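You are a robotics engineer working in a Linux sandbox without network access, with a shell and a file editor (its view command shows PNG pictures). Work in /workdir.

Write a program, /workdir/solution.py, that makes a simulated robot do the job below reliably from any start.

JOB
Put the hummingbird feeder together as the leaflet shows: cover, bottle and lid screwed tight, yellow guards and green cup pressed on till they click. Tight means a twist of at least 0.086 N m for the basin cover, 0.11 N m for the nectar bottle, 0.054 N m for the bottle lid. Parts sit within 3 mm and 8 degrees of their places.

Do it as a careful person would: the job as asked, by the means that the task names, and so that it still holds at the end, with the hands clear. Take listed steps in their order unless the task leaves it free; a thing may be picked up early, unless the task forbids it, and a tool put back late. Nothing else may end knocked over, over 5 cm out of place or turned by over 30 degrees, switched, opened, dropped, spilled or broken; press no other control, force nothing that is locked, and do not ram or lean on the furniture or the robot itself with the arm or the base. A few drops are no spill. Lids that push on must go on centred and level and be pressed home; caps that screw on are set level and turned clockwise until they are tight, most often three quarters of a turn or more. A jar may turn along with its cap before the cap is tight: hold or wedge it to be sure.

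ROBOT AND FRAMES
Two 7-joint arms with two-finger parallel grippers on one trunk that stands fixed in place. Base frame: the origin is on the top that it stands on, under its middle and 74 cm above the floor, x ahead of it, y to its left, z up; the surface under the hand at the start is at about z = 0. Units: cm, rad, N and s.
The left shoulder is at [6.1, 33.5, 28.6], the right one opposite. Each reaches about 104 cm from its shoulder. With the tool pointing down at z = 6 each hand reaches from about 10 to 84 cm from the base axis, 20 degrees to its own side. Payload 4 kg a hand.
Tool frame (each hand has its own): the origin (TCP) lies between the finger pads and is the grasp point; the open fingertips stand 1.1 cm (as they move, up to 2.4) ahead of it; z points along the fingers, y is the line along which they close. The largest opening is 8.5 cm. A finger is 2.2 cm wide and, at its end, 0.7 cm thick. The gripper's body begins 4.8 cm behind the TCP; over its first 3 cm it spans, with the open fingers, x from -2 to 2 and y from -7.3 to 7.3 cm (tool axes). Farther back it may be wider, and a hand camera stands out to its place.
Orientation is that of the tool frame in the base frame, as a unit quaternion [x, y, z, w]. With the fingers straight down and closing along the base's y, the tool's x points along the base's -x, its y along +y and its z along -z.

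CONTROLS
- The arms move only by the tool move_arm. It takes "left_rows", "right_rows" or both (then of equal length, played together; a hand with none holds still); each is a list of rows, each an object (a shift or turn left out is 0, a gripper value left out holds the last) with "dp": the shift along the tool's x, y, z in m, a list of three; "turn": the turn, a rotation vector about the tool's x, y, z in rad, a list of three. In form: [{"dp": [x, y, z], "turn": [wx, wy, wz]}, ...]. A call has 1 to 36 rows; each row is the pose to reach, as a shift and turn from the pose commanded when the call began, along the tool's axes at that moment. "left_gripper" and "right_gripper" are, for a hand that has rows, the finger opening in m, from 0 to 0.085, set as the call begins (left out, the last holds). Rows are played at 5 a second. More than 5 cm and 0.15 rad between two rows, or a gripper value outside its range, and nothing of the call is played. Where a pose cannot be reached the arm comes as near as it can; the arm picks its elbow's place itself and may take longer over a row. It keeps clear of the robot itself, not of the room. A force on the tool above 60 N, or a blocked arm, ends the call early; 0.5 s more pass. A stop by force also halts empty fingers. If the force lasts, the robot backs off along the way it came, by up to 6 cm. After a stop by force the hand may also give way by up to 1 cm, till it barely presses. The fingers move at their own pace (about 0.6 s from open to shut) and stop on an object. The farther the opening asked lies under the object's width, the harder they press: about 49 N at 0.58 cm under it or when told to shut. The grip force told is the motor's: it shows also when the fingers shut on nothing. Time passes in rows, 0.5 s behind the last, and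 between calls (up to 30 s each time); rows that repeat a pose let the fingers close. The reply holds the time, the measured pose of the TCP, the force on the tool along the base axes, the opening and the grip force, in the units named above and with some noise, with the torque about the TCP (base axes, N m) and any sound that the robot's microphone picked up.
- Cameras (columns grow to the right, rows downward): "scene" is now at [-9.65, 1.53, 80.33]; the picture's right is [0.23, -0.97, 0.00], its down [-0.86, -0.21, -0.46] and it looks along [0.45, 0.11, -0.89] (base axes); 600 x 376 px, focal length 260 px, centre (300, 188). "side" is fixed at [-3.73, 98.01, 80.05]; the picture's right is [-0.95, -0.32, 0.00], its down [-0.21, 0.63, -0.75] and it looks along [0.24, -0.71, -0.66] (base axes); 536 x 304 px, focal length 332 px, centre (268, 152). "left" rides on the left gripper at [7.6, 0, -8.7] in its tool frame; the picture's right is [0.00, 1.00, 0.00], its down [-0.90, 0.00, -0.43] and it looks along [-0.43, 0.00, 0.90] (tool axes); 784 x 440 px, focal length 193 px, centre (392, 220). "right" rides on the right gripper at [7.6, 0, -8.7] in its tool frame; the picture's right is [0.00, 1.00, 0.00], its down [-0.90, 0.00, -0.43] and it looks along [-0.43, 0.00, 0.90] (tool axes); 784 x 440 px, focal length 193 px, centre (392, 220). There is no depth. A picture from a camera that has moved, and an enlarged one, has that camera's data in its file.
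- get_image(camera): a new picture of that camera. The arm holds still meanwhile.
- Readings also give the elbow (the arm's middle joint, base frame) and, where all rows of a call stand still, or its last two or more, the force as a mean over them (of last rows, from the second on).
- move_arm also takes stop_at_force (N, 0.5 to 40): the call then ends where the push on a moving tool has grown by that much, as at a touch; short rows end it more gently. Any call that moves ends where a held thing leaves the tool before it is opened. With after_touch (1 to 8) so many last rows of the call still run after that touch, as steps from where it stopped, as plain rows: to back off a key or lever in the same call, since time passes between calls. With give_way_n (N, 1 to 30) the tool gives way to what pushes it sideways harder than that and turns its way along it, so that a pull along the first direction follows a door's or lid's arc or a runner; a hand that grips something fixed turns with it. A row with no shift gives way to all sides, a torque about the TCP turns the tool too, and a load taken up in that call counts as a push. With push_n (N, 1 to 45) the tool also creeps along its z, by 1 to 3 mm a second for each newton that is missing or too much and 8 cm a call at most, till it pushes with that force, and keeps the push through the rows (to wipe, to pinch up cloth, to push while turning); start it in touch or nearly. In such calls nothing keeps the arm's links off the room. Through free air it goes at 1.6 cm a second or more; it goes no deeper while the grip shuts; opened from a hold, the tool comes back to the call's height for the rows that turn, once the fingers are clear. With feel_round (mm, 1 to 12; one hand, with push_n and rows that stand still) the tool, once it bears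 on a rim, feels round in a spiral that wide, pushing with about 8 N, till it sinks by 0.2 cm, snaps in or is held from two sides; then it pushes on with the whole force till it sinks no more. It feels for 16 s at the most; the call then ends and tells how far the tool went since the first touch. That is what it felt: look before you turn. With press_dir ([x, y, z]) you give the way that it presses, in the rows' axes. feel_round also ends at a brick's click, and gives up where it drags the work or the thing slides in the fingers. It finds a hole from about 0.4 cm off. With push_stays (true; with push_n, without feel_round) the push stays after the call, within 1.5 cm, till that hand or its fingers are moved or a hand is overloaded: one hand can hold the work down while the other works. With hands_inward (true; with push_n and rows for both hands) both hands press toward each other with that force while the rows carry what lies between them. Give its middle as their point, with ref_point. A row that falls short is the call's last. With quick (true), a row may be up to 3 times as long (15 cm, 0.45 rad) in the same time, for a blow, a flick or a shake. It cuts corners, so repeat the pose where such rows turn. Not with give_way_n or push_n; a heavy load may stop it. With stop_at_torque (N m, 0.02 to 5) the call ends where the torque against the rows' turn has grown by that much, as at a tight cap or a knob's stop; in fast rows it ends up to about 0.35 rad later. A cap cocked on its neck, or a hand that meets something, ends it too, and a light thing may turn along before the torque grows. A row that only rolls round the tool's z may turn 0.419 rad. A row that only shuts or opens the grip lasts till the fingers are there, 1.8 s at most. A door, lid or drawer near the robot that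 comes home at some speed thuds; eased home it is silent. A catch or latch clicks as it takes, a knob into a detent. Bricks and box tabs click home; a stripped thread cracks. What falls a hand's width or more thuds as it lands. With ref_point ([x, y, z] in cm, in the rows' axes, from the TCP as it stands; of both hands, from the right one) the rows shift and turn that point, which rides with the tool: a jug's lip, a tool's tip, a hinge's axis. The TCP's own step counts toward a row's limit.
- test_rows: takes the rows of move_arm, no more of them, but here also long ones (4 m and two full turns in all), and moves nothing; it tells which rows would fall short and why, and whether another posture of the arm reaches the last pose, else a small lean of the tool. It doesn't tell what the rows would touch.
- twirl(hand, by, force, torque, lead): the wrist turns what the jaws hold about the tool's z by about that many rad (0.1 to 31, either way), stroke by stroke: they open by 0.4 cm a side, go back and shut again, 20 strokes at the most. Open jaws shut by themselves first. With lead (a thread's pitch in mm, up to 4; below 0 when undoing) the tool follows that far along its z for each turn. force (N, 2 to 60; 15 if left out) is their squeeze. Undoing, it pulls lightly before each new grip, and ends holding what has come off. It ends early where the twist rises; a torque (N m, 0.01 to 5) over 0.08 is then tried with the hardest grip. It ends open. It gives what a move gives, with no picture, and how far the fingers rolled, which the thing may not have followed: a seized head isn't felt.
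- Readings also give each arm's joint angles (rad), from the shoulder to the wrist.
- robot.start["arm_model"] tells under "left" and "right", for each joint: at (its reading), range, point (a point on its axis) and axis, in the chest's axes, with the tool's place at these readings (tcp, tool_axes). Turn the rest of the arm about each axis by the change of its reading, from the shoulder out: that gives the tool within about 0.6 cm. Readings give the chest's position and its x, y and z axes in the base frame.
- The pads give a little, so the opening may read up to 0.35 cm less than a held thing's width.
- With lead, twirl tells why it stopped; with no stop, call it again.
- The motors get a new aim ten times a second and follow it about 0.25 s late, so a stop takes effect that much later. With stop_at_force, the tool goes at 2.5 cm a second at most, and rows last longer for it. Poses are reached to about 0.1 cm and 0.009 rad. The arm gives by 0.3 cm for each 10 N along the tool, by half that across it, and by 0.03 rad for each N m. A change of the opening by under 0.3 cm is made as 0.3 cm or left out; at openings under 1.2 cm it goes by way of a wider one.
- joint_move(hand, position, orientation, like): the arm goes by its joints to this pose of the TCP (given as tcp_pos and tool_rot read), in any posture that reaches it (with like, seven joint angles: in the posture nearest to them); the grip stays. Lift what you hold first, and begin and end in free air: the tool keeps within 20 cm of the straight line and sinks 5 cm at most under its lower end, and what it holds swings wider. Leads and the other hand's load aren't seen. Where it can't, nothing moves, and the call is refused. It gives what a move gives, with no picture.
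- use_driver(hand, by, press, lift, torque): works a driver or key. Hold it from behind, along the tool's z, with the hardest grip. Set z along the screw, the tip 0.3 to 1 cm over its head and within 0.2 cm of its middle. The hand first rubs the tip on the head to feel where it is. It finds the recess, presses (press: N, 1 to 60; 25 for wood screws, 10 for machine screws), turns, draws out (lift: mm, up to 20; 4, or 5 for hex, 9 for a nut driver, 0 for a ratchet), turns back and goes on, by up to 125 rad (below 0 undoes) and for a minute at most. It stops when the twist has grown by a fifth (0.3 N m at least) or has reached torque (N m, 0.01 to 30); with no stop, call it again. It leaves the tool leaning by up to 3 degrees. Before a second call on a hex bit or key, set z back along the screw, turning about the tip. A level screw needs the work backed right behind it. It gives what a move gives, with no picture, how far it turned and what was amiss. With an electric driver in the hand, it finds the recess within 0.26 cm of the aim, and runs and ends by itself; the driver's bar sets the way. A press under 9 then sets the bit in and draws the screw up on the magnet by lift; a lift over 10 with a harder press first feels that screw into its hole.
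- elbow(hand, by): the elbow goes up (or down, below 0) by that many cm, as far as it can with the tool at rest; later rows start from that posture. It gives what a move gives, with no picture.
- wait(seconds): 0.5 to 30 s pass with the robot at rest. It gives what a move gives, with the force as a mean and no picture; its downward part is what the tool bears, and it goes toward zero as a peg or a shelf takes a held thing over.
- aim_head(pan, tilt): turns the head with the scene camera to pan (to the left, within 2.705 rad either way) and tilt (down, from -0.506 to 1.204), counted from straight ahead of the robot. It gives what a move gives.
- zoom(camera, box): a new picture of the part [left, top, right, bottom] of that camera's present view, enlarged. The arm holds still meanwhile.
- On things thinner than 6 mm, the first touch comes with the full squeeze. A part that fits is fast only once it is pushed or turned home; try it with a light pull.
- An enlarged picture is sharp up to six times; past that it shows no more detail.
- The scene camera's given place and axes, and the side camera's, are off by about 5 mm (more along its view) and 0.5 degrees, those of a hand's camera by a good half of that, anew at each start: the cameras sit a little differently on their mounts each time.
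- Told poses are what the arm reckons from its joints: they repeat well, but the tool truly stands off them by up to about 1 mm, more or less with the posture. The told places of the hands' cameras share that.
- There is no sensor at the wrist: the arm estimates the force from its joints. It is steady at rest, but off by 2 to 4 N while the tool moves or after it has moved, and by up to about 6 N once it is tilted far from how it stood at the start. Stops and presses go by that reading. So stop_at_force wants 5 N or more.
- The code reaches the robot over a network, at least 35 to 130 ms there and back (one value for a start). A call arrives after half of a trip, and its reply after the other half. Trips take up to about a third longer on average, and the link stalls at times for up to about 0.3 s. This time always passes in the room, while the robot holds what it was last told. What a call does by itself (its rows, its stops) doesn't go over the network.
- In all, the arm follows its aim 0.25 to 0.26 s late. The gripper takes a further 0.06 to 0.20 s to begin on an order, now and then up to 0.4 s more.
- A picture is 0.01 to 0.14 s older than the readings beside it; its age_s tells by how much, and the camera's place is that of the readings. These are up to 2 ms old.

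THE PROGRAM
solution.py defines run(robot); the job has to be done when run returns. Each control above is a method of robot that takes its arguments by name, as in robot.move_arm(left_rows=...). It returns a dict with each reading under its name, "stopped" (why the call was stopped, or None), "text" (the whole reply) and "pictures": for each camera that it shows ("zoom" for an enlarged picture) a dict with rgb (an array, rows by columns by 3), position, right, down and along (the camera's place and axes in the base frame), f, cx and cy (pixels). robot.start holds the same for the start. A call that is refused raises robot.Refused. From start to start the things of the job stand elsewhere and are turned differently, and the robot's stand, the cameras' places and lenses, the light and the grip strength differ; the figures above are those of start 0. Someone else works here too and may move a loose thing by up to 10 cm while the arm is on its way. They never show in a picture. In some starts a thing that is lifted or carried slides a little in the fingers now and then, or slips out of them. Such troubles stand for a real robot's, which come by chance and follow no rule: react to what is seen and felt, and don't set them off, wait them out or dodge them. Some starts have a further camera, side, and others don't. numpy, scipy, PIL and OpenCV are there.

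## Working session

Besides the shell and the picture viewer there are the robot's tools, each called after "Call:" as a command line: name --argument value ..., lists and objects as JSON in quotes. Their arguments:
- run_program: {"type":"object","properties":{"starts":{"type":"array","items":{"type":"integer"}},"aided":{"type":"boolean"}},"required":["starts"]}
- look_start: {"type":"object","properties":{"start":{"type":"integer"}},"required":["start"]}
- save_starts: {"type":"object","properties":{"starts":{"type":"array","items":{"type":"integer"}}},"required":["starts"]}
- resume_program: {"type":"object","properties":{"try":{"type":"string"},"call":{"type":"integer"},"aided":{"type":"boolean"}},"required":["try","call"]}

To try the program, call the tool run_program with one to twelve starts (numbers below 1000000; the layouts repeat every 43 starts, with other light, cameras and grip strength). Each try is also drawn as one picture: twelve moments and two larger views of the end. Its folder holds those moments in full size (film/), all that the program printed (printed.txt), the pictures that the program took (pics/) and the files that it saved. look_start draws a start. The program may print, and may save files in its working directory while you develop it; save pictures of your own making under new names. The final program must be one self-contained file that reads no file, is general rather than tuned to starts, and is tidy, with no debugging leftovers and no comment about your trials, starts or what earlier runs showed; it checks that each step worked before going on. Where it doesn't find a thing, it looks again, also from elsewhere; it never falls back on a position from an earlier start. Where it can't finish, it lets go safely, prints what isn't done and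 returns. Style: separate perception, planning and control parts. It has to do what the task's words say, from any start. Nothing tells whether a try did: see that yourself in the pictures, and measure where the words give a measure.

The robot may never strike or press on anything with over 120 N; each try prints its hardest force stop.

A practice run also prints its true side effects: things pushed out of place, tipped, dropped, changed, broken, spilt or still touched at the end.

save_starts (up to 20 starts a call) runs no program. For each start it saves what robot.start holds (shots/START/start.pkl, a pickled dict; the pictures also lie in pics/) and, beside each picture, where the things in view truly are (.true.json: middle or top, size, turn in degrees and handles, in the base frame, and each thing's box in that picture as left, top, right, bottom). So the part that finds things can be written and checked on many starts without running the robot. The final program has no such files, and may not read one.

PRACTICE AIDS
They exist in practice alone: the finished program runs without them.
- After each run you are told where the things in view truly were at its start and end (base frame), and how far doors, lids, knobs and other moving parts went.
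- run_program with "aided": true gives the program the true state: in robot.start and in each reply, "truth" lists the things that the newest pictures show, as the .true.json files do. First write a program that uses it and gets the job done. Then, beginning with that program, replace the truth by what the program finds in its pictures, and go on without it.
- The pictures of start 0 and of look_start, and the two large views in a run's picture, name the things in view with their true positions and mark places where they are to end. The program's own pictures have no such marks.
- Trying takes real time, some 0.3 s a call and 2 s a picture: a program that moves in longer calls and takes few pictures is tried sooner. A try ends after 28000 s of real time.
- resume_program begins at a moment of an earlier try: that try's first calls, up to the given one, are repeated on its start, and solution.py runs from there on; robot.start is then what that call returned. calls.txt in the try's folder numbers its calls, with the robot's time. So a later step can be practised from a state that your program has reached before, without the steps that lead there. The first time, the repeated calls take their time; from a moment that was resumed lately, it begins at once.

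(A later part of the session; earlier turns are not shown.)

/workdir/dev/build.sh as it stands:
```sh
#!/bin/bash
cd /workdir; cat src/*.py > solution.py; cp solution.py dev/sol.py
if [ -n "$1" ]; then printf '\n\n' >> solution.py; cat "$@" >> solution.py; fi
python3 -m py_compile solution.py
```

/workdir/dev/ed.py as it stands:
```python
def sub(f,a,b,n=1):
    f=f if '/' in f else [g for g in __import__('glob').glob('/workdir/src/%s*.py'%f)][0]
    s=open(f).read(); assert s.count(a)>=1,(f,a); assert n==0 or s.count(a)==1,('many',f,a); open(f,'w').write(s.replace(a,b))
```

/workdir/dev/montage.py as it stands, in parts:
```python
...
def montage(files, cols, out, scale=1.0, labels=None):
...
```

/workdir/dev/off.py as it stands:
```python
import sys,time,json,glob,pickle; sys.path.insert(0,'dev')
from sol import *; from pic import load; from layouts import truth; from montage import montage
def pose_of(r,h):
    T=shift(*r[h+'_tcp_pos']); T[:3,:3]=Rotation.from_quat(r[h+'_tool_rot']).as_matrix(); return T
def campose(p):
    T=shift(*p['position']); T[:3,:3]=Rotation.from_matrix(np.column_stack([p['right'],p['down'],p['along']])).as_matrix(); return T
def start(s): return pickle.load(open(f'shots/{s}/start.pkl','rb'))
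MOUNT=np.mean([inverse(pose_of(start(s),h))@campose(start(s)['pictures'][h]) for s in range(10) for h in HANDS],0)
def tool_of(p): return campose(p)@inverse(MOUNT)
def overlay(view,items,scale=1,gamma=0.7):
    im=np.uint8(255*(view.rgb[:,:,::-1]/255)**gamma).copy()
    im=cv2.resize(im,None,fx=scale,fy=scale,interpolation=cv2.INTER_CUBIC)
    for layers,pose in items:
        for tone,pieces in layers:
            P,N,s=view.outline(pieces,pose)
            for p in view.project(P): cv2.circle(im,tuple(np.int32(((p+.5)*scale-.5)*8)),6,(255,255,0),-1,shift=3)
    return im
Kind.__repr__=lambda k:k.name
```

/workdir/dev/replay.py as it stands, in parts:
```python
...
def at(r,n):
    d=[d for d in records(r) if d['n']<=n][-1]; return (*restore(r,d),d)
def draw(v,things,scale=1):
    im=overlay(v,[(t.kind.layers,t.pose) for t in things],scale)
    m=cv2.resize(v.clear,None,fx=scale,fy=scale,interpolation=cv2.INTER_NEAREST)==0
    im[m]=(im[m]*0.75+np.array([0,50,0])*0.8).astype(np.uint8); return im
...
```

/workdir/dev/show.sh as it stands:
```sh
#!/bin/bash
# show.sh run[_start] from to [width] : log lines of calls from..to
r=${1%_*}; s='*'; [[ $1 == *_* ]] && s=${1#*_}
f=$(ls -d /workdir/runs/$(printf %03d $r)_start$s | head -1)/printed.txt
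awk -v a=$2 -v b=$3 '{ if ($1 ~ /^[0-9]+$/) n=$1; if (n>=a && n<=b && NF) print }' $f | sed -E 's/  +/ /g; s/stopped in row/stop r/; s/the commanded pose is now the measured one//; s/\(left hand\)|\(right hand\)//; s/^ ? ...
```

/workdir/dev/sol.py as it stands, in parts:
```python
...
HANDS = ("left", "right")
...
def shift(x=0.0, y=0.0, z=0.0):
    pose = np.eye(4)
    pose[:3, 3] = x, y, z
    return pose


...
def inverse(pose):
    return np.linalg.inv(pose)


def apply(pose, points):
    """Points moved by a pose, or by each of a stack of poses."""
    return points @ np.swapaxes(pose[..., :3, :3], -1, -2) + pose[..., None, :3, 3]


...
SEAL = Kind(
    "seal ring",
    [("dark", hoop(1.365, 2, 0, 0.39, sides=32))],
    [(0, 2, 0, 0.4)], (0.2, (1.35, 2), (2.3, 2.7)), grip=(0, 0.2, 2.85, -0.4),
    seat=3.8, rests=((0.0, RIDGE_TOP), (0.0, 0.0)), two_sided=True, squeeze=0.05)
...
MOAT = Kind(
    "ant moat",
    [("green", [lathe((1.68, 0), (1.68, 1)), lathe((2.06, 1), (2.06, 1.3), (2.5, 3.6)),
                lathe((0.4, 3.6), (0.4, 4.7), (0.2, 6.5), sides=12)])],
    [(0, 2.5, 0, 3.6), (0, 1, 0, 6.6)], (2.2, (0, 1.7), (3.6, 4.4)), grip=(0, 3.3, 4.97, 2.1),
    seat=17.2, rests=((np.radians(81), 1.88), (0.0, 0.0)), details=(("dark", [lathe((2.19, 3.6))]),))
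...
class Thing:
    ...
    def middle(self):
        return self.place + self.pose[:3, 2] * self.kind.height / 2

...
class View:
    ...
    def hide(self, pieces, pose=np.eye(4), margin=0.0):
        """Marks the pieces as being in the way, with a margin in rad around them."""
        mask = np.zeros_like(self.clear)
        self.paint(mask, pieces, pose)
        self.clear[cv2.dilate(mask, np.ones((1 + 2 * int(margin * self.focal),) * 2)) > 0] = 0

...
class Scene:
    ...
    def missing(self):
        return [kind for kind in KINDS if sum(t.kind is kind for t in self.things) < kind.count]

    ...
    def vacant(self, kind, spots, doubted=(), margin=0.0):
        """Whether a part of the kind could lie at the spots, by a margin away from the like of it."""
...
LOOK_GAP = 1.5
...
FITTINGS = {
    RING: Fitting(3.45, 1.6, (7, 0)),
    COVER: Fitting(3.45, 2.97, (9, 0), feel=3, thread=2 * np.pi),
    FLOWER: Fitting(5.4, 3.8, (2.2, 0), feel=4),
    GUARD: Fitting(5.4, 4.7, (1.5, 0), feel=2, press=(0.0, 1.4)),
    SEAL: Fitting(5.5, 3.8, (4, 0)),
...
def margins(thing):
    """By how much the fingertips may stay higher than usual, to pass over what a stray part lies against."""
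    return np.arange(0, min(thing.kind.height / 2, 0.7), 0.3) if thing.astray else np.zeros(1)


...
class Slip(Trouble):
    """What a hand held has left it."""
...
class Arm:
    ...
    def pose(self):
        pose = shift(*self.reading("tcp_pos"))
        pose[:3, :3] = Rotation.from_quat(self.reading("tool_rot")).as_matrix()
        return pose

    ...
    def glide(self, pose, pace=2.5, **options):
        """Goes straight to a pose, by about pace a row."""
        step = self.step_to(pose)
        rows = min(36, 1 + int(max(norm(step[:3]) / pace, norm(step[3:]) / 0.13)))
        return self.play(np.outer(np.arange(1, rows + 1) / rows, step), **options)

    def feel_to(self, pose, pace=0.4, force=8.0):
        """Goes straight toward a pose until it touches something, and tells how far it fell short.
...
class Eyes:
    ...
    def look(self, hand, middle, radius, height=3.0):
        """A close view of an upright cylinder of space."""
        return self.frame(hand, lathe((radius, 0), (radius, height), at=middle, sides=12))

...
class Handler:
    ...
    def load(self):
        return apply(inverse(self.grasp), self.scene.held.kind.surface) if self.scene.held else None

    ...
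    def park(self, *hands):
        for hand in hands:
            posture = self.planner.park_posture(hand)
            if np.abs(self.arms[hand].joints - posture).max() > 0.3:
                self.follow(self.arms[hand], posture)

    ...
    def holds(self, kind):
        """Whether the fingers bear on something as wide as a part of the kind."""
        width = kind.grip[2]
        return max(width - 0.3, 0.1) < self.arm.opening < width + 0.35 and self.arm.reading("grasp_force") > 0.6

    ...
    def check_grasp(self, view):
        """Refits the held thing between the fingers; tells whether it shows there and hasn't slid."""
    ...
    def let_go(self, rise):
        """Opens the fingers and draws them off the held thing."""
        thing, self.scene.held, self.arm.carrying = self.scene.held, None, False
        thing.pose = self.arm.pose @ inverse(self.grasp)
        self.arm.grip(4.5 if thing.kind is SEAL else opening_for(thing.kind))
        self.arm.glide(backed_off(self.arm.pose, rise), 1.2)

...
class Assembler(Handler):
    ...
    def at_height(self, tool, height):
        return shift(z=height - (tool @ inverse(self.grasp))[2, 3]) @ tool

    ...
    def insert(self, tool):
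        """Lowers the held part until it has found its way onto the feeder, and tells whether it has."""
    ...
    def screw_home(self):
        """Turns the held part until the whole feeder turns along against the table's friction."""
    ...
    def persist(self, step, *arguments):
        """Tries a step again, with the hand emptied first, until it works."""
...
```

```bash
cd /workdir && cp -r src dev/bak/src_061pre && cat > /tmp/ed1.py <<'EOF'
import sys; sys.path.insert(0,'/workdir/dev')
from ed import sub
sub('20', "grip=(0, 0.2, 2.85, -0.4),", "grip=(0, 0.2, 3.05, -0.4),")
sub('20', "two_sided=True, squeeze=0.05)", "two_sided=True, squeeze=0.0)")
sub('60', "arm.glide(self.at_height(tool, fitting.rim + LOOK_GAP), opening=3.2 if kind is SEAL else None)", "arm.glide(self.at_height(tool, fitting.rim + LOOK_GAP))")
sub('55', """        thing = self.scene.held
        if thing:
            thing.pose = self.arm.pose @ inverse(self.grasp)
            if not self.holds(thing.kind):
                self.arm.carrying = False
                raise Slip(f"the {thing.kind.name} slipped out of the fingers")
""", """        \"\"\"Makes sure that the fingers still have their load. The soft seal may be seen there though it isn't felt.\"\"\"
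        arm, thing = self.arm, self.scene.held
        if not thing:
            return
        thing.pose = arm.pose @ inverse(self.grasp)
        if not (self.holds(thing.kind) or thing.kind is SEAL and self.check_grasp(self.eyes.look(arm.hand, thing.place, 4))):
            arm.carrying = False
            raise Slip(f"the {thing.kind.name} slipped out of the fingers")
""")
sub('55', """    def fetch(self, thing):""", """    def lower_load(self):
        \"\"\"Lowers what the hand holds, right where it is, until it bears on something, and lets go.\"\"\"
        self.arm.feel_to(shift(z=-self.arm.pose[2, 3]) @ self.arm.pose, 0.5)
        self.let_go(8)

    def fetch(self, thing):""")
sub('50', """class Link:""", """class Impasse(Trouble):
    \"\"\"Trying again would do harm.\"\"\"


class Link:""")
sub('60', """        left, self.rolled, self.arm.carrying = FITTINGS[kind].thread, 0.0, False
""", """        left, self.rolled, self.arm.carrying = FITTINGS[kind].thread, 0.0, False
        home = self.underside - FITTINGS[kind].landing + kind.seat
""")
sub('60', """                if self.underside > kind.seat + 0.25:
""", """                if self.underside > max(home, kind.seat) + 0.25:
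""")
sub('60', """        if fitting.thread:
            self.screw_home()
        self.let_go(4.5)""", """        if fitting.thread:
            try:
                self.screw_home()
            except Trouble as trouble:
                raise Impasse(trouble) from trouble
        self.let_go(4.5)""")
sub('60', """            except Trouble as trouble:
                last = trouble
        raise last
""", """            except Impasse:
                raise
            except Trouble as trouble:
                last = trouble
        raise last

    def withdraw(self):
        \"\"\"Parks both arms with empty hands.\"\"\"
        try:
            self.persist(self.park, *HANDS)
        except Trouble:
            if self.scene.held:
                self.lower_load()
            self.park(*HANDS)
""")
sub('60', """        assembler.persist(assembler.park, *HANDS)
    except""", """        assembler.withdraw()
    except""")
sub('45', """    floors = max(floor, 0.1 - pose[2, 3]) + margins(thing)""", """    floors = max(floor, 0.07 - pose[2, 3]) + margins(thing)""")
EOF
python3 /tmp/ed1.py && dev/build.sh dev/log.py && awk 'length>125' dev/sol.py | head -20; grep -n "seal" runs/060_start5/printed.txt | grep -i "close_on" | head -30
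```

```text
            other.hide([hull for hull in thing.kind.hulls if apply(thing.pose, hull)[:, 2].max() > above], thing.pose, margin)
                if thing.score > 0.2 and thing.kind in self.missing() and self.vacant(thing.kind, thing.middle[None], (), 1)[0]:
219: 162  263.2    !! TROUBLE close_on the fingers missed the seal ring
393: 283  450.5    !! TROUBLE close_on the fingers missed the seal ring
417: 299  473.3    !! TROUBLE close_on the fingers missed the seal ring
477: 339  530.7    !! TROUBLE close_on the seal ring slipped out of the fingers
```

```bash
cd /workdir && python3 - <<'EOF'
import sys; sys.path.insert(0,'/workdir/dev')
from ed import sub
sub('45', "0.07 - pose[2, 3])", "0.05 - pose[2, 3])")
sub('30', """            other.hide([hull for hull in thing.kind.hulls if apply(thing.pose, hull)[:, 2].max() > above], thing.pose, margin)""",
"""            hulls = [hull for hull in thing.kind.hulls if apply(thing.pose, hull)[:, 2].max() > above]
            other.hide(hulls, thing.pose, margin)""")
sub('35', """                if thing.score > 0.2 and thing.kind in self.missing() and self.vacant(thing.kind, thing.middle[None], (), 1)[0]:
""", """                wanted = thing.score > 0.2 and thing.kind in self.missing()
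                if wanted and self.vacant(thing.kind, thing.middle[None], (), 1)[0]:
""")
EOF
dev/build.sh dev/log.py
```

```text
(no output)
```

Call:
run_program --starts '[2,4,10,12,14,17]' --aided true

```text
start 2: the program ran to its end; ended at 841 s after 470 calls; force stops 0; side effects: none; picture: runs/061_start2/film.png
truly, at the start (base frame, cm): feeder basin middle [29.6, 20.5, 1.7], turned 66.0 degrees; perch ring middle [29.7, 42.0, 0.5], turned -18.0 degrees; port flower middle [8.3, -8.2, 0.4], turned -25.0 degrees; port flower middle [17.7, 20.8, 0.4], turned 53.0 degrees; port flower middle [24.1, -10.5, 0.4], turned 26.0 degrees; port flower middle [50.6, -9.5, 0.4], turned 40.0 degrees; seal ring middle [39.2, 5.7, 1.5], turned -104.0 degrees; basin cover middle [31.8, 64.1, 1.5], turned 177.0 degrees; bee guard middle [34.2, -7.7, 0.7], turned -93.0 degrees; bee guard middle [46.2, -14.5, 0.7], turned 165.0 degrees; bee guard middle [18.3, -18.4, 0.7], turned -24.0 degrees; bee guard middle [46.5, -19.3, 0.7], turned -48.0 degrees; nectar bottle middle [23.5, 4.3, 2.6], turned 175.0 degrees; bottle lid middle [46.2, 18.5, 1.2], turned 170.0 degrees; ant moat middle [48.8, -1.0, 2.4], turned -26.0 degrees; leaflet middle [56.7, 49.9, 13.3], turned -98.0 degrees
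truly, at the end (base frame, cm): feeder basin middle [35.4, -21.8, 1.7], turned -123.0 degrees; perch ring middle [35.4, -21.8, 2.1], turned 35.0 degrees; port flower middle [36.4, -17.5, 4.2], turned -102.0 degrees; port flower middle [31.2, -20.8, 4.2], turned -14.0 degrees; port flower middle [39.7, -22.7, 4.2], turned -73.0 degrees; port flower middle [34.4, -26.0, 4.2], turned -146.0 degrees; seal ring middle [35.3, -21.8, 4.0], turned 32.0 degrees; basin cover middle [35.4, -21.8, 4.0], turned -13.0 degrees; bee guard middle [34.4, -26.0, 5.3], turned 49.0 degrees; bee guard middle [31.1, -20.7, 5.3], turned -82.0 degrees; bee guard middle [39.7, -22.8, 5.3], turned 175.0 degrees; nectar bottle middle [35.4, -21.8, 10.4], turned -145.0 degrees; bottle lid middle [35.4, -21.8, 17.0], turned 141.0 degrees; ant moat middle [48.8, -0.5, 3.3], turned -61.0 degrees; drying block middle [39.2, 5.7, 0.7], turned -104.0 degrees
lear way
 470  840.6  > empty_hand
 470  840.6  > mount ant moat
 470  840.6   > search ant moat
 470  840.6    !! TROUBLE search the left arm has no clear way
Not done: ant moat; the left arm has no clear way.
 470  840.6  > empty_hand
 470  840.6  > empty_hand
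 470  840.6  > empty_hand
 470  840.6  > empty_hand
 470  840.6  > empty_hand
 470  840.6  > empty_hand
 470  840.6  > empty_hand
 470  840.6  > empty_hand
 470  840.6  > empty_hand
 470  840.6  > empty_hand
The hands are not clear: the left arm has no clear way.
                                                                                                                                                                                                                                                                                                                                                                                                                                                                                                                                                                                                                                                                                                                                                                                                                                                                                                                                                                                                                                                                                                                                                                                                                                                                                                                                                                                                                                                                                                                                                            
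TROUBLES ['51 what the right hand held slipped out of it', '450 the ant moat slipped out of the fingers', '470 the left arm has no clear way', '470 the left arm has no clear way', '470 the left arm has no clear way', '470 the left arm has no clear way', '470 the left arm has no clear way', '470 the left arm has no clear way', '470 the left arm has no clear way', '470 the left arm has no clear way', '470 the left arm has no clear way']
END calls 470 t 840.6 mounted 14

start 4: the program ran to its end; ended at 914 s after 594 calls; force stops 0; side effects: none; picture: runs/061_start4/film.png
truly, at the start (base frame, cm): feeder basin middle [42.3, -10.8, 1.7], turned 7.0 degrees; perch ring middle [64.6, 9.7, 0.5], turned 145.0 degrees; port flower middle [12.6, -7.8, 0.4], turned 163.0 degrees; port flower middle [43.8, 11.5, 0.4], turned -76.0 degrees; port flower middle [37.2, 4.6, 0.4], turned -94.0 degrees; port flower middle [27.2, 16.3, 0.4], turned -110.0 degrees; seal ring middle [25.0, -13.9, 1.5], turned 179.0 degrees; basin cover middle [91.3, -8.4, 1.5], turned 55.0 degrees; bee guard middle [24.9, -29.5, 0.7], turned 49.0 degrees; bee guard middle [37.8, 14.4, 0.7], turned -179.0 degrees; nectar bottle middle [28.9, 0.3, 2.6], turned -60.0 degrees; bottle lid middle [3.6, -22.4, 1.2], turned -134.0 degrees; ant moat middle [35.9, 22.5, 2.4], turned -48.0 degrees; leaflet middle [64.3, -29.4, 13.3], turned 178.0 degrees; drying block middle [25.0, -13.9, 0.7], turned 179.0 degrees
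truly, at the end (base frame, cm): feeder basin middle [50.9, -2.5, 1.7], turned -74.0 degrees; perch ring middle [50.9, -2.5, 2.1], turned 20.0 degrees; port flower middle [47.8, -5.5, 4.2], turned -92.0 degrees; port flower middle [54.0, 0.6, 4.2], turned -93.0 degrees; port flower middle [53.9, -5.6, 4.2], turned -166.0 degrees; port flower middle [47.9, 0.7, 4.2], turned 134.0 degrees; seal ring middle [50.9, -2.4, 4.0], turned 178.0 degrees; basin cover middle [50.9, -2.5, 4.0], turned 134.0 degrees; bee guard middle [54.1, 0.6, 5.3], turned 68.0 degrees; bee guard middle [47.7, -5.5, 5.3], turned 46.0 degrees; bee guard middle [47.9, 0.7, 5.3], turned 77.0 degrees; bee guard middle [54.0, -5.6, 5.3], turned 78.0 degrees; nectar bottle middle [50.9, -2.5, 10.4], turned 136.0 degrees; bottle lid middle [50.9, -2.5, 17.0], turned -169.0 degrees; ant moat middle [50.9, -2.5, 20.5], turned -11.0 degrees
q3,7 -0.007 0.113 heard: snap
 589  907.2     . l 3r {'push_n': 3} [50.87, -2.67, 23.06] F [-0.5, -3.0, 6.5] Tz 0.2 w 3.73 g 0.0 q3,7 -0.007 0.113 
 590  908.1     . l 5r  [50.83, -2.62, 24.38] F [-2.4, -3.7, 2.5] Tz 0.12 w 4.0 g 0.1 q3,7 -0.007 0.113 stopped in row 3 (left hand): the held thing left the tool; the commanded pose is now the measured one
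 591  909.5     . l 3r {'gripper': 0.0637} [50.83, -2.62, 24.39] F [-2.3, -3.9, 2.5] Tz 0.12 w 6.39 g 0.1 q3,7 -0.007 0.113 
 592  909.5   < track_feeder True cover [50.94 -2.65] z2.58 y108 t0.0 s1.80 TRUE [50.9, -2.5] y134.0 t0 z[2.6, 5.5] best 0.91 
 592  909.5  > empty_hand
 593  910.6    . l J  [50.82, -2.64, 27.48] F [-1.6, -1.7, 1.0] Tz 0.1 w 6.39 g 0.1 q3,7 -0.009 0.113 
 594  913.8    . l J  [42.76, 32.81, 76.07] F [-1.1, -3.3, 0.2] Tz 0.36 w 6.39 g 0.1 q3,7 0.082 0.007 
                                                                                                                                                                                                                                                                                                                                                                                                                                                                                                                                                                                                                                                                                                                                                                                                                                                                                                                                                                                                                                                                                                                                                                                                                                                                                                                                                                                                                                                                                                                                                            
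TROUBLES ['322 the fingers missed the seal ring', '396 the left arm has no clear way', '485 the ant moat is not where it was']
END calls 594 t 913.8 mounted 15

start 10: the program ran to its end; ended at 1498 s after 1783 calls; force stops 0; side effects: feeder moat on the floor; picture: runs/061_start10/film.png
truly, at the start (base frame, cm): feeder basin middle [52.5, 0.7, 1.7], turned -94.0 degrees; perch ring middle [72.2, -2.4, 0.5], turned 115.0 degrees; port flower middle [35.7, 9.0, 0.4], turned -106.0 degrees; port flower middle [19.3, 13.4, 0.4], turned -70.0 degrees; port flower middle [30.0, -4.3, 0.4], turned 82.0 degrees; port flower middle [6.0, -8.6, 0.4], turned 75.0 degrees; seal ring middle [41.0, 0.3, 1.5], turned 167.0 degrees; basin cover middle [94.4, 7.7, 1.5], turned -120.0 degrees; bee guard middle [48.6, 15.4, 0.7], turned -93.0 degrees; bee guard middle [54.2, -10.3, 0.7], turned 71.0 degrees; bee guard middle [11.9, 8.2, 0.7], turned -24.0 degrees; bee guard middle [19.6, 0.0, 0.7], turned -9.0 degrees; nectar bottle middle [19.2, -7.8, 2.6], turned -142.0 degrees; bottle lid middle [45.0, -25.9, 1.2], turned -72.0 degrees; ant moat middle [20.4, -30.2, 2.4], turned -176.0 degrees; drying block middle [41.0, 0.3, 0.7], turned 167.0 degrees
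truly, at the end (base frame, cm): feeder basin middle [36.6, 21.7, 1.7], turned 164.0 degrees; perch ring middle [36.6, 21.8, 2.1], turned 20.0 degrees; port flower middle [33.0, 19.3, 4.2], turned -102.0 degrees; port flower middle [39.1, 18.1, 4.2], turned -73.0 degrees; port flower middle [34.2, 25.3, 4.2], turned 4.0 degrees; port flower middle [40.2, 24.1, 4.2], turned -25.0 degrees; seal ring middle [36.6, 21.7, 4.0], turned 76.0 degrees; basin cover middle [36.6, 21.7, 4.0], turned 124.0 degrees; bee guard middle [40.3, 24.1, 5.3], turned -163.0 degrees; bee guard middle [39.1, 18.0, 5.3], turned 161.0 degrees; bee guard middle [33.0, 19.2, 5.3], turned -81.0 degrees; bee guard middle [34.2, 25.3, 5.3], turned -122.0 degrees; nectar bottle middle [36.6, 21.7, 10.4], turned -138.0 degrees; bottle lid middle [36.6, 21.7, 17.0], turned 51.0 degrees; ant moat middle [36.1, 79.2, -71.6], turned 146.0 degrees
0.21 w 2.28 g 0.0 q3,7 -0.051 0.464 
1781 1495.0      . r J  [47.98, 13.4, 17.05] F [0.7, -0.6, 2.1] Tz -0.09 w 2.28 g 0.1 q3,7 -0.03 0.721 
1782 1495.0    < examine moat [37.65 19.21] z5.17 y116 t89.1 s0.13 TRUE [36.1, 79.2] y146.0 t81 z[-75.6, -67.6]  
1782 1495.0    !! TROUBLE track_down the ant moat is not where it was
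Not done: ant moat; the ant moat is not where it was.
1782 1495.0  > empty_hand
1783 1498.2    . r J  [32.68, -7.9, 76.14] F [1.0, -0.6, 0.9] Tz 0.01 w 2.28 g 0.2 q3,7 0.047 0.002 
                                                                                                                                                                                                                                                                                                                                                                                                                                                                                                                                                                                                                                                                                                                                                                                                                                                                                                                                                                                                                                                                                                                                                                                                                                                                                                                                                                                                                                                                                                                                                            
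TROUBLES ['124 the fingers missed the port flower', '495 the ant moat is not where it was', '638 the ant moat is not where it was', '781 the ant moat is not where it was', '924 the ant moat is not where it was', '1067 the ant moat is not where it was', '1210 the ant moat is not where it was', '1353 the ant moat is not where it was', '1496 the ant moat is not where it was', '1639 the ant moat is not where it was', '1782 the ant moat is not where it was']
END calls 1783 t 1498.2 mounted 14

start 12: the program ran to its end; ended at 726 s after 428 calls; force stops 0; side effects: none; picture: runs/061_start12/film.png
truly, at the start (base frame, cm): feeder basin middle [14.7, 22.0, 1.7], turned -115.0 degrees; perch ring middle [47.0, 27.7, 0.5], turned 23.0 degrees; port flower middle [6.9, 4.6, 0.4], turned 101.0 degrees; port flower middle [35.1, 4.6, 0.4], turned 106.0 degrees; port flower middle [31.8, -10.3, 0.4], turned -22.0 degrees; port flower middle [16.0, -17.0, 0.4], turned -60.0 degrees; seal ring middle [24.9, 12.2, 1.5], turned -107.0 degrees; basin cover middle [64.8, 45.0, 1.5], turned 15.0 degrees; bee guard middle [33.1, 36.1, 0.7], turned 24.0 degrees; bee guard middle [21.3, -17.8, 0.7], turned -144.0 degrees; bee guard middle [20.7, -6.0, 0.7], turned -9.0 degrees; nectar bottle middle [8.9, -5.5, 2.6], turned 36.0 degrees; bottle lid middle [38.1, -18.7, 1.2], turned -26.0 degrees; ant moat middle [-1.1, -16.1, 2.4], turned 148.0 degrees; drying block middle [24.9, 12.2, 0.7], turned -107.0 degrees; leaflet middle [66.8, 6.3, 13.3], turned -136.0 degrees
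truly, at the end (base frame, cm): feeder basin middle [27.7, -27.3, 1.7], turned -137.0 degrees; perch ring middle [27.6, -27.4, 2.1], turned -113.0 degrees; port flower middle [27.6, -31.7, 4.2], turned 132.0 degrees; port flower middle [23.3, -27.2, 4.2], turned 173.0 degrees; port flower middle [27.7, -23.0, 4.2], turned 10.0 degrees; port flower middle [32.1, -27.4, 4.2], turned -65.0 degrees; seal ring middle [24.9, 12.2, 1.5], turned -107.0 degrees; basin cover middle [27.7, -27.3, 4.0], turned -1.0 degrees; bee guard middle [33.1, 36.1, 0.7], turned 24.0 degrees; bee guard middle [23.3, -27.3, 5.3], turned 29.0 degrees; bee guard middle [-20.0, 9.9, 0.7], turned -146.0 degrees; nectar bottle middle [8.9, -5.5, 2.6], turned 36.0 degrees; bottle lid middle [38.1, -18.7, 1.2], turned -26.0 degrees; ant moat middle [-1.1, -16.1, 2.4], turned 148.0 degrees
uard [-20.  10.] z0.00 y0 t0.0 s0.90 TRUE [-20.0, 9.9] y-146.0 t0 z[0.0, 1.4]
 428  725.8     < update 
        guard [-20.1    9.88] z0.00 y0 t0.0 s0.90 TRUE [-20.0, 9.9] y-146.0 t0 z[0.0, 1.4] missing [] 
 428  725.8     < lies_as_thought True  
 428  725.8  > empty_hand
 428  725.8  > empty_hand
 428  725.8  > empty_hand
 428  725.8  > empty_hand
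 428  725.8  > empty_hand
 428  725.8  > empty_hand
 428  725.8  > empty_hand
 428  725.8  > empty_hand
 428  725.8  > empty_hand
The hands are not clear: the left arm has no clear way.
                                                                                                                                                                                                                                                                                                                                                                                                                                                                                                                                                                                                                                                                                                                                                                                                                                                                                                                                                                                                                                                                                                                                                                                                                                                                                                                                                                                                                                                                                                                                                            
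TROUBLES ['52 what the left hand held slipped out of it', '287 the right arm has no clear way', '304 the left arm has no clear way', '319 the left arm has no clear way', '334 the left arm has no clear way', '348 the left arm has no clear way', '362 the left arm has no clear way', '377 the left arm has no clear way', '391 the left arm has no clear way', '405 the left arm has no clear way', '420 the left arm has no clear way']
END calls 428 t 725.8 mounted 9

start 14: the program ran to its end; ended at 652 s after 378 calls; force stops 0; side effects: none; picture: runs/061_start14/film.png
truly, at the start (base frame, cm): feeder basin middle [31.0, 29.8, 1.7], turned 21.0 degrees; perch ring middle [57.6, 37.3, 0.5], turned 121.0 degrees; port flower middle [34.1, -5.2, 0.4], turned -7.0 degrees; port flower middle [39.6, 2.7, 0.4], turned 107.0 degrees; port flower middle [13.4, -9.9, 0.4], turned 114.0 degrees; port flower middle [39.2, 18.7, 0.4], turned -75.0 degrees; seal ring middle [27.4, 10.4, 1.5], turned -165.0 degrees; basin cover middle [71.3, 54.7, 1.5], turned 170.0 degrees; bee guard middle [27.3, -19.8, 0.7], turned 10.0 degrees; bee guard middle [29.4, -9.4, 0.7], turned 61.0 degrees; bee guard middle [12.4, 9.3, 0.7], turned 52.0 degrees; nectar bottle middle [4.4, -18.3, 2.6], turned -94.0 degrees; bottle lid middle [21.9, 18.9, 1.2], turned -171.0 degrees; ant moat middle [14.8, 0.7, 2.4], turned 124.0 degrees; drying block middle [27.4, 10.4, 0.7], turned -165.0 degrees; leaflet middle [75.0, 15.6, 13.3], turned -131.0 degrees
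truly, at the end (base frame, cm): feeder basin middle [46.4, -8.4, 1.7], turned -3.0 degrees; perch ring middle [46.5, -8.5, 2.1], turned 0.0 degrees; port flower middle [43.3, -11.5, 4.2], turned 27.0 degrees; port flower middle [43.4, -5.3, 4.2], turned 116.0 degrees; port flower middle [49.6, -5.4, 4.2], turned 2.0 degrees; port flower middle [49.4, -11.6, 4.2], turned 151.0 degrees; seal ring middle [46.4, -8.4, 4.0], turned 178.0 degrees; basin cover middle [46.4, -8.4, 4.0], turned 134.0 degrees; nectar bottle middle [10.3, -17.8, 6.3], turned 14.0 degrees; bottle lid middle [21.9, 18.9, 1.2], turned -171.0 degrees; ant moat middle [14.8, 0.7, 2.4], turned 124.0 degrees
.82, -7.9, 76.06] F [-2.1, 0.1, -0.7] Tz 0.01 w 6.55 g 0.1 q3,7 0.03 0.0 
 378  651.5    !! TROUBLE fetch the left arm has no clear way
 378  651.5  > empty_hand
 378  651.5  > mount nectar bottle
 378  651.5   > fetch bottle [ 10.36 -17.73] z0.00 y-150 t0.0 s0.63 TRUE [10.3, -17.8] y14.0 t0 z[0.0, 12.5]
 378  651.5    < next_move Move(left c8.8 lean0 goal None)  
 378  651.5    !! TROUBLE fetch the left arm has no clear way
Not done: nectar bottle, bottle lid, ant moat; the left arm has no clear way.
 378  651.5  > empty_hand
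                                                                                                                                                                                                                                                                                                                                                                                                                                                                                                                                                                                                                                                                                                                                                                                                                                                                                                                                                                                                                                                                                                                                                                                                                                                                                                                                                                                                                                                                                                                                                            
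TROUBLES ['56 the fingers missed the perch ring', '321 the left arm has no clear way', '321 the left arm has no clear way', '321 the left arm has no clear way', '331 what the left hand held slipped out of it', '362 the right arm has no clear way', '362 the left arm has no clear way', '362 the left arm has no clear way', '362 the left arm has no clear way', '378 the left arm has no clear way', '378 the left arm has no clear way']
END calls 378 t 651.5 mounted 12

start 17: the program ran to its end; ended at 1588 s after 1655 calls; force stops 0; side effects: none; picture: runs/061_start17/film.png
truly, at the start (base frame, cm): feeder basin middle [44.9, 2.6, 1.7], turned 83.0 degrees; perch ring middle [65.4, -0.8, 0.5], turned 81.0 degrees; port flower middle [20.6, 19.3, 0.4], turned 157.0 degrees; port flower middle [7.1, -7.2, 0.4], turned 9.0 degrees; port flower middle [40.4, -23.7, 0.4], turned 153.0 degrees; port flower middle [32.5, 13.7, 0.4], turned -136.0 degrees; seal ring middle [41.2, -11.8, 1.5], turned -153.0 degrees; basin cover middle [95.8, 6.5, 1.5], turned -23.0 degrees; bee guard middle [32.8, -17.5, 0.7], turned -82.0 degrees; bee guard middle [48.3, -9.1, 0.7], turned 45.0 degrees; nectar bottle middle [12.4, -18.9, 2.6], turned -53.0 degrees; bottle lid middle [15.7, 2.5, 1.2], turned -171.0 degrees; ant moat middle [25.0, -9.7, 2.4], turned 100.0 degrees; leaflet middle [76.4, -28.8, 13.3], turned 177.0 degrees; drying block middle [41.2, -11.8, 0.7], turned -153.0 degrees
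truly, at the end (base frame, cm): feeder basin middle [45.6, 2.1, 1.7], turned -4.0 degrees; perch ring middle [45.6, 2.1, 2.1], turned 33.0 degrees; port flower middle [41.7, 0.1, 4.2], turned -170.0 degrees; port flower middle [47.6, -1.8, 4.2], turned -165.0 degrees; port flower middle [49.5, 4.1, 4.2], turned 45.0 degrees; port flower middle [43.6, 5.9, 4.2], turned 135.0 degrees; seal ring middle [45.6, 2.1, 4.0], turned 163.0 degrees; basin cover middle [45.6, 2.1, 4.0], turned -153.0 degrees; bee guard middle [47.6, -1.8, 5.3], turned -138.0 degrees; bee guard middle [49.5, 4.1, 5.3], turned -131.0 degrees; bee guard middle [41.7, 0.1, 5.3], turned -16.0 degrees; nectar bottle middle [45.6, 2.1, 10.4], turned -161.0 degrees; bottle lid middle [45.6, 2.1, 17.0], turned -70.0 degrees; ant moat middle [45.6, 2.1, 20.6], turned 87.0 degrees
 J  [42.39, -10.6, 15.57] F [0.7, 0.0, 1.3] Tz 0.14 w 6.38 g 0.1 q3,7 -0.042 1.518 
1653 1582.6      . r J  [57.22, -2.03, 15.43] F [-1.1, -0.5, 1.3] Tz 0.1 w 6.38 g 0.1 q3,7 -0.019 1.545 
1654 1582.6    < examine moat [47.15 -2.13] z3.27 y-75 t119.2 s0.33 TRUE [45.6, 2.1] y87.0 t0 z[17.3, 23.9]  
1654 1582.6    !! TROUBLE track_down the ant moat is not where it was
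Not done: ant moat; the ant moat is not where it was.
1654 1582.6  > empty_hand
1655 1588.2    . r J  [32.69, -7.88, 76.12] F [1.4, -0.5, 0.0] Tz 0.09 w 6.38 g 0.1 q3,7 0.002 0.0 
                                                                                                                                                                                                                                                                                                                                                                                                                                                                                                                                                                                                                                                                                                                                                                                                                                                                                                                                                                                                                                                                                                                                                                                                                                                                                                                                                                                                                                                                                                                                                            
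TROUBLES ['494 the ant moat is not where it was', '578 the ant moat is not where it was', '670 the ant moat is not where it was', '811 the ant moat is not where it was', '952 the ant moat is not where it was', '1092 the ant moat is not where it was', '1233 the ant moat is not where it was', '1373 the ant moat is not where it was', '1513 the ant moat is not where it was', '1654 the ant moat is not where it was']
END calls 1655 t 1588.2 mounted 14
```

```bash
cd /workdir; dev/show.sh 61_17 462 500 190; echo ------; dev/show.sh 61_10 468 497 190
```

```text
462 . l 6r {gripper: 0.0407} [28.05,-10.11,4.23] F [0.3,1.2,0.7] Tz 0.07 w 4.79 g 26.3 
463 . l 5r [28.12,-10.1,10.24] F [-0.8,1.4,0.6] Tz -0.13 w 4.79 g 26.4 
463 > line_up
464 . l J [28.13,-10.11,13.29] F [0.4,0.9,0.6] Tz 0.05 w 4.79 g 27.2 
465 . l J [40.56,9.54,26.92] F [-0.6,1.5,-0.3] Tz 0.06 w 4.79 g 26.6 
466 . l J [40.53,9.52,23.85] F [-0.9,1.5,1.3] Tz 0.19 w 4.79 g 26.5 
466 > sight_feeder
467 < track_feeder True cover [45.61 2.05] z2.58 y-91 t0.0 s1.80 TRUE [45.6,2.1] y-153.0 t0 z[2.6,5.5] best 0.84 
467 < track_top True lid [45.65 2.11] z15.80 y98 t0.0 s1.61 TRUE [45.6,2.1] y-70.0 t0 z[15.8,18.2] best 0.92 
467 < fit_held moat [40.54 9.54] z19.61 y-135 t0.3 s0.60 TRUE [40.5,9.5] y44.0 t0 z[19.6,26.2] in tool [-0.04 -0.01 4.24] was [-0.02 -0. 4.23] rot [ 0.08 -0.26 0. ] 
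467 < fit_held moat [40.54 9.54] z19.60 y-135 t0.3 s0.60 TRUE [40.5,9.5] y44.0 t0 z[19.6,26.2] in tool [-0.04 -0. 4.25] was [-0.02 -0. 4.23] rot [ 0.08 -0.3 -0. ] 
467 < line_up P([45.63 2.08 4.24] y-120) 
467 > insert P([45.63 2.08 4.24] y-120)
468 . l 4r [45.61,2.05,24.0] F [-1.0,0.1,0.6] Tz 0.18 w 4.79 g 27.0 
469 . l 2r [45.66,2.07,22.77] F [-0.8,0.1,0.8] Tz 0.18 w 4.79 g 26.7 
470 . l 7r {saf: 6} [45.64,2.09,21.53] F [-0.7,-0.1,1.0] Tz 0.16 w 4.79 g 26.6 
471 . l 3r {gripper: 0.0637} [45.64,2.09,21.53] F [-0.7,-0.2,1.1] Tz 0.18 w 6.38 g 0.0 
472 . l 4r [45.67,2.15,26.11] F [0.7,-0.2,1.3] Tz -0.17 w 6.38 g 0.0 
472 > inspect moat [45.66 2.11] z17.20 y-135 t0.0 s1.08 TRUE [45.6,2.1] y44.0 t0 z[17.3,23.9]
473 < track_feeder True cover [45.65 2.08] z2.58 y-91 t0.0 s1.80 TRUE [45.6,2.1] y-153.0 t0 z[2.6,5.5] best 0.88 
473 < fit_seated moat [45.65 2.11] z17.20 y-135 t0.0 s0.59 TRUE [45.6,2.1] y44.0 t0 z[17.3,23.9] 
473 > track_down moat [45.65 2.11] z17.20 y-135 t0.0 s1.08 TRUE [45.6,2.1] y44.0 t0 z[17.3,23.9]
474 . l J [58.09,7.11,21.89] F [-0.2,0.6,0.7] Tz 0.15 w 6.38 g 0.1 
476 . l J [33.19,7.08,21.98] F [0.6,0.8,1.7] Tz 0.1 w 6.38 g 0.1 
477 < likely_spots [[47.7,-1.6,3.9],[45.9,1.3,7.9],[41.6,0.2,3.5],[49.5,4.5,2.7]] 
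478 . l J [42.69,32.85,76.03] F [-0.4,0.5,0.9] Tz 0.11 w 6.38 g 0.0 
479 . r J [37.75,-1.68,19.28] F [0.7,-0.5,0.2] Tz 0.28 w 7.33 g 0.1 
480 . r J [37.76,-1.6,16.34] F [1.2,0.7,1.2] Tz 0.18 w 7.33 g 0.0 
482 . r J [52.69,-10.2,16.32] F [0.7,1.1,0.3] Tz 0.18 w 7.33 g 0.0 
483 < examine moat [46.51 -2.55] z3.89 y-85 t81.0 s0.17 TRUE [45.6,2.1] y66.0 t0 z[17.3,23.9] 
484 . r J [37.27,-3.7,20.34] F [0.8,-0.8,0.1] Tz 0.31 w 7.33 g 0.1 
486 . r J [54.54,-3.75,20.31] F [0.2,0.6,0.7] Tz 0.01 w 7.33 g 0.1 
487 < examine moat [46.81 -0.09] z8.22 y129 t90.8 s0.11 TRUE [45.6,2.1] y66.0 t0 z[17.3,23.9] 
488 . r J [54.43,-3.74,23.29] F [0.2,-0.6,-1.1] Tz 0.14 w 7.33 g 0.0 
489 . r J [33.01,-4.85,18.95] F [0.9,-0.1,-0.2] Tz 0.17 w 7.33 g 0.0 
490 . r J [33.03,-4.75,15.85] F [1.5,0.1,1.7] Tz 0.15 w 7.33 g 0.0 
492 . r J [33.05,-4.68,22.93] F [0.8,-0.1,-0.4] Tz 0.04 w 7.33 g 0.1 
493 . r J [50.17,-4.83,15.89] F [0.9,-0.3,0.5] Tz 0.06 w 7.33 g 0.1 
494 < examine moat [40.66 0.62] z4.61 y1 t117.5 s0.21 TRUE [45.6,2.1] y66.0 t0 z[17.3,23.9] 
494 !! TROUBLE track_down the ant moat is not where it was
494 > empty_hand
494 > mount ant moat
494 > search ant moat
495 . r J [50.11,-4.81,18.97] F [1.3,-0.6,0.0] Tz 0.13 w 7.33 g 0.1 
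496 . r J [32.73,-7.88,76.1] F [2.3,-0.2,-1.5] Tz 0.28 w 7.33 g 0.1 
------
468 . l 2r [36.72,21.51,22.79] F [-1.4,-1.9,0.6] Tz 0.04 w 4.83 g 38.0 
469 . l 5r [36.68,21.37,22.76] F [0.3,-2.1,-0.1] Tz -0.05 w 4.83 g 37.5 
470 . l 5r [36.74,21.4,22.77] F [-1.9,-0.4,0.0] Tz -0.12 w 4.83 g 38.2 
471 . l 5r [36.72,21.5,22.73] F [-0.7,-2.3,3.2] Tz -0.23 w 4.83 g 38.4 
472 . l 5r [36.69,21.46,22.75] F [0.0,-0.9,0.3] Tz -0.19 w 4.83 g 38.2 
473 . l 7r {saf: 6} [36.66,21.43,22.16] F [-1.1,-2.8,0.0] Tz -0.02 w 4.83 g 37.4 stop r 6 : the force on the tool changed by as much as was asked; the commanded pose now lies on the rows lin
474 . l 4r {saf: 6} [36.69,21.41,21.56] F [-3.3,-2.3,2.4] Tz 0.07 w 4.83 g 37.7 
475 . l 3r {gripper: 0.0637} [36.79,21.43,21.56] F [-0.8,-1.5,1.8] Tz 0.14 w 6.36 g 0.0 
476 . l 4r [36.71,21.48,26.07] F [0.0,-2.0,0.9] Tz -0.09 w 6.36 g 0.1 
476 > inspect moat [36.76 21.44] z17.20 y-0 t0.0 s0.66 TRUE [36.7,21.5] y-179.0 t0 z[17.3,23.9]
477 < track_feeder True cover [36.61 21.36] z2.58 y-78 t0.0 s1.35 TRUE [36.6,21.5] y128.0 t0 z[2.6,5.5] best 0.82 
477 < fit_seated moat [36.7 21.43] z17.20 y-0 t0.0 s0.57 TRUE [36.7,21.5] y-179.0 t0 z[17.3,23.9] 
477 > track_down moat [36.7 21.43] z17.20 y-0 t0.0 s0.66 TRUE [36.7,21.5] y-179.0 t0 z[17.3,23.9]
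478 . l J [49.91,19.53,22.02] F [-0.1,-1.9,2.0] Tz 0.0 w 6.43 g 0.4 heard: thud
480 . l J [28.44,31.93,22.03] F [0.3,-2.2,0.7] Tz 0.06 w 6.36 g 0.1 heard: thud,thud
481 < likely_spots [[33.3,19.1,3.9],[36.9,20.2,7.5],[39.5,18.1,2.3],[35.5,24.9,0.3]] 
482 . l J [42.64,32.86,76.11] F [-3.0,-2.4,0.5] Tz 0.27 w 6.36 g 0.1 
483 . r J [24.75,24.11,16.29] F [0.6,-0.7,1.6] Tz 0.07 w 2.28 g 0.1 
485 . r J [33.34,9.22,16.36] F [0.0,-0.4,0.3] Tz -0.04 w 2.28 g 0.1 
486 < examine moat [33.19 19.81] z4.65 y-138 t124.2 s0.21 TRUE [36.1,79.2] y146.0 t81 z[-75.6,-67.6] 
487 . r J [27.02,20.22,19.9] F [0.5,-0.5,0.7] Tz 0.14 w 2.28 g 0.2 
489 . r J [27.11,20.21,22.91] F [-1.1,-0.4,0.8] Tz 0.04 w 2.28 g 0.1 
490 . r J [41.85,11.58,19.88] F [-1.0,-0.3,0.7] Tz -0.01 w 2.28 g 0.0 
491 < examine moat [37.66 20.28] z7.59 y38 t81.0 s0.13 TRUE [36.1,79.2] y146.0 t81 z[-75.6,-67.6] 
492 . r J [30.85,13.1,14.75] F [0.8,-0.7,0.0] Tz -0.07 w 2.28 g 0.0 
494 . r J [48.05,13.06,14.65] F [-1.7,-0.7,1.0] Tz -0.1 w 2.28 g 0.0 
495 < examine moat [40.02 16.63] z2.85 y135 t139.6 s0.16 TRUE [36.1,79.2] y146.0 t81 z[-75.6,-67.6] 
495 !! TROUBLE track_down the ant moat is not where it was
495 > empty_hand
495 > mount ant moat
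495 > search ant moat
496 . r J [32.77,-7.84,76.11] F [-1.2,-0.7,1.4] Tz -0.16 w 2.28 g 0.0 
```

```bash
cd /workdir && cat dev/replay.py
```

```text
import sys; sys.path.insert(0,'dev')
from off import *
NAMES={k.name:k for k in KINDS}
def rundir(r):
    r,_,s=str(r).partition("_"); return glob.glob("runs/%03d_start%s"%(int(r),s or "*"))[0]
@__import__('functools').lru_cache(None)
def records(r):
    out=[]
    with open(glob.glob(rundir(r)+'/**/views.pkl',recursive=True)[0],'rb') as f:
        while True:
            try: out.append(pickle.load(f))
            except EOFError: return out
def restore(r,d):
    """view, scene of a record"""
    if 'rgb' in d: return restore2(d)
    Z=sorted(glob.glob(rundir(r)+'/pics/*_zoom.png'),key=lambda f:int(f.split('/')[-1].split('_')[0])); k=d['last_zoom']+len(Z)-records(r)[-1]['last_zoom']
    p=load(Z[k-1])
    if p['rgb'].shape[:2]!=d['shape']:
        t=[load(f)['rgb'] for f in Z[k-4:k]]; p['rgb']=np.vstack([np.hstack(t[:2]),np.hstack(t[2:])])
    v=View(p); v.place,v.axes,v.focal,v.centre=d['place'],d['axes'],d['focal'],d['centre']; v.clear=cv2.imdecode(d['clear'],0)
    sc=Scene(d['shoulders']); sc.things=[Thing(NAMES[n],P,s) for n,P,s in d['things']]; sc.mounted=[sc.things[i] for i in d['mounted']]
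    sc.held=None if d['held'] is None else sc.things[d['held']]; sc.leaflet,sc.table=d['leaflet'],np.load('shots/%d/table.npy'%(int(rundir(r).split('start')[1])%43))
    return v,sc
def restore2(d):
    v=View(dict(rgb=cv2.imdecode(d['rgb'],1),position=d['place'],right=d['axes'][:,0],down=d['axes'][:,1],along=d['axes'][:,2],f=d['focal'],cx=d['centre'][0]+.5,cy=d['centre'][1]+.5)); v.clear=cv2.imdecode(d['clear'],0)
    sc=Scene(d['shoulders']); sc.things=[Thing(NAMES[n],P,s) for n,P,s in d['things']]; sc.mounted=[sc.things[i] for i in d['mounted']]
    sc.held=None if d['held'] is None else sc.things[d['held']]; sc.leaflet,sc.table=d['leaflet'],d['table']
    return v,sc
def at(r,n):
    d=[d for d in records(r) if d['n']<=n][-1]; return (*restore(r,d),d)
def draw(v,things,scale=1):
    im=overlay(v,[(t.kind.layers,t.pose) for t in things],scale)
    m=cv2.resize(v.clear,None,fx=scale,fy=scale,interpolation=cv2.INTER_NEAREST)==0
    im[m]=(im[m]*0.75+np.array([0,50,0])*0.8).astype(np.uint8); return im
if __name__=='__main__':
    r=sys.argv[1]; ims=[]; ns=[int(a) for a in sys.argv[4:]]
    for n in ns:
        v,sc,d=at(r,n); im=draw(v,sc.things); ims.append(cv2.resize(im,(784,int(784*im.shape[0]/im.shape[1])),interpolation=cv2.INTER_AREA))
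    montage(ims,int(sys.argv[2]),'view/m.png',float(sys.argv[3]),labels=ns)
def planner_at(r,n):
    from types import SimpleNamespace as NS
    v,sc,d=at(r,n); st=pickle.load(open(glob.glob(rundir(r)+'/**/start_small.pkl',recursive=True)[0],'rb'))
    arms={h:NS(kinematics=Kinematics(st['arm_model'][h],shift(*st['chest position'])),joints=d['arms'][h][1],bumps=[]) for h in HANDS}
    return Planner(sc,arms),sc,d
```

```bash
cd /workdir && dev/show.sh 61_4 455 486 170 | grep -v '^[0-9]* \. ' ; cat > /tmp/a.py <<'EOF'
import sys; sys.path.insert(0,'/workdir/dev')
from replay import *
ims=[]
for r,n in (('61_17',473),('61_10',477),('61_17',467),('61_10',466)):
    v,sc,d=at(r,n); im=draw(v,[t for t in sc.things if t.kind is MOAT]); ims.append(cv2.resize(im,(784,int(784*im.shape[0]/im.shape[1]))))
montage(ims,2,'view/m.png',0.8)
EOF
python3 /tmp/a.py
```

```text
455 > set_down P([40. 24. 0.] y-120)
456 REFUSED joint_move was refused: it found no way there; nothing moved
459 < fit_held moat [40.79 25.37] z5.07 y-120 t0.3 s0.94 TRUE [40.8,25.4] y64.0 t0 z[5.2,11.8] in tool [-1.88 0. 2.93] was [-1.93 -0. 2.98] rot [ 0.01 -0.35 0. ] 
459 < fit_held moat [40.8 25.38] z5.12 y-120 t0.0 s0.94 TRUE [40.8,25.4] y64.0 t0 z[5.2,11.8] in tool [-1.84 0. 2.89] was [-1.93 -0. 2.98] rot [ 0.01 -0.03 0. ] 
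459 < update [] missing [] 
463 > confirm moat [40. 24.] z0.00 y-120 t0.0 s1.45 TRUE [40.0,24.0] y64.0 t0 z[0.0,6.6]
464 < update 
 moat [40.05 24.02] z0.00 y-120 t0.0 s1.45 TRUE [40.0,24.0] y64.0 t0 z[0.0,6.6] missing [] 
464 < next_move Move(left c0.2 lean0 goal None) 
466 > confirm moat [40.05 24.02] z0.00 y-120 t0.0 s1.45 TRUE [40.0,24.0] y64.0 t0 z[0.0,6.6]
467 < update [] missing [] 
468 < update [] missing [] 
468 > track_down moat [40.05 24.02] z0.00 y-120 t0.0 s1.45 TRUE [40.0,24.0] y64.0 t0 z[0.0,6.6]
472 < likely_spots [[39.9,23.9,5.1],[46.4,3.0,6.3],[41.0,2.3,7.9],[43.2,4.1,1.5]] 
476 < examine moat [39.99 24.13] z5.29 y-120 t158.2 s0.36 TRUE [40.0,24.0] y64.0 t0 z[0.0,6.6] 
481 < examine moat [46.72 4.04] z5.99 y116 t81.0 s0.26 TRUE [40.0,24.0] y64.0 t0 z[0.0,6.6] 
485 < examine moat [41.5 0.99] z4.46 y-60 t30.7 s0.05 TRUE [40.0,24.0] y64.0 t0 z[0.0,6.6] 
485 !! TROUBLE track_down the ant moat is not where it was
485 > empty_hand
485 > mount ant moat
485 > search ant moat
```

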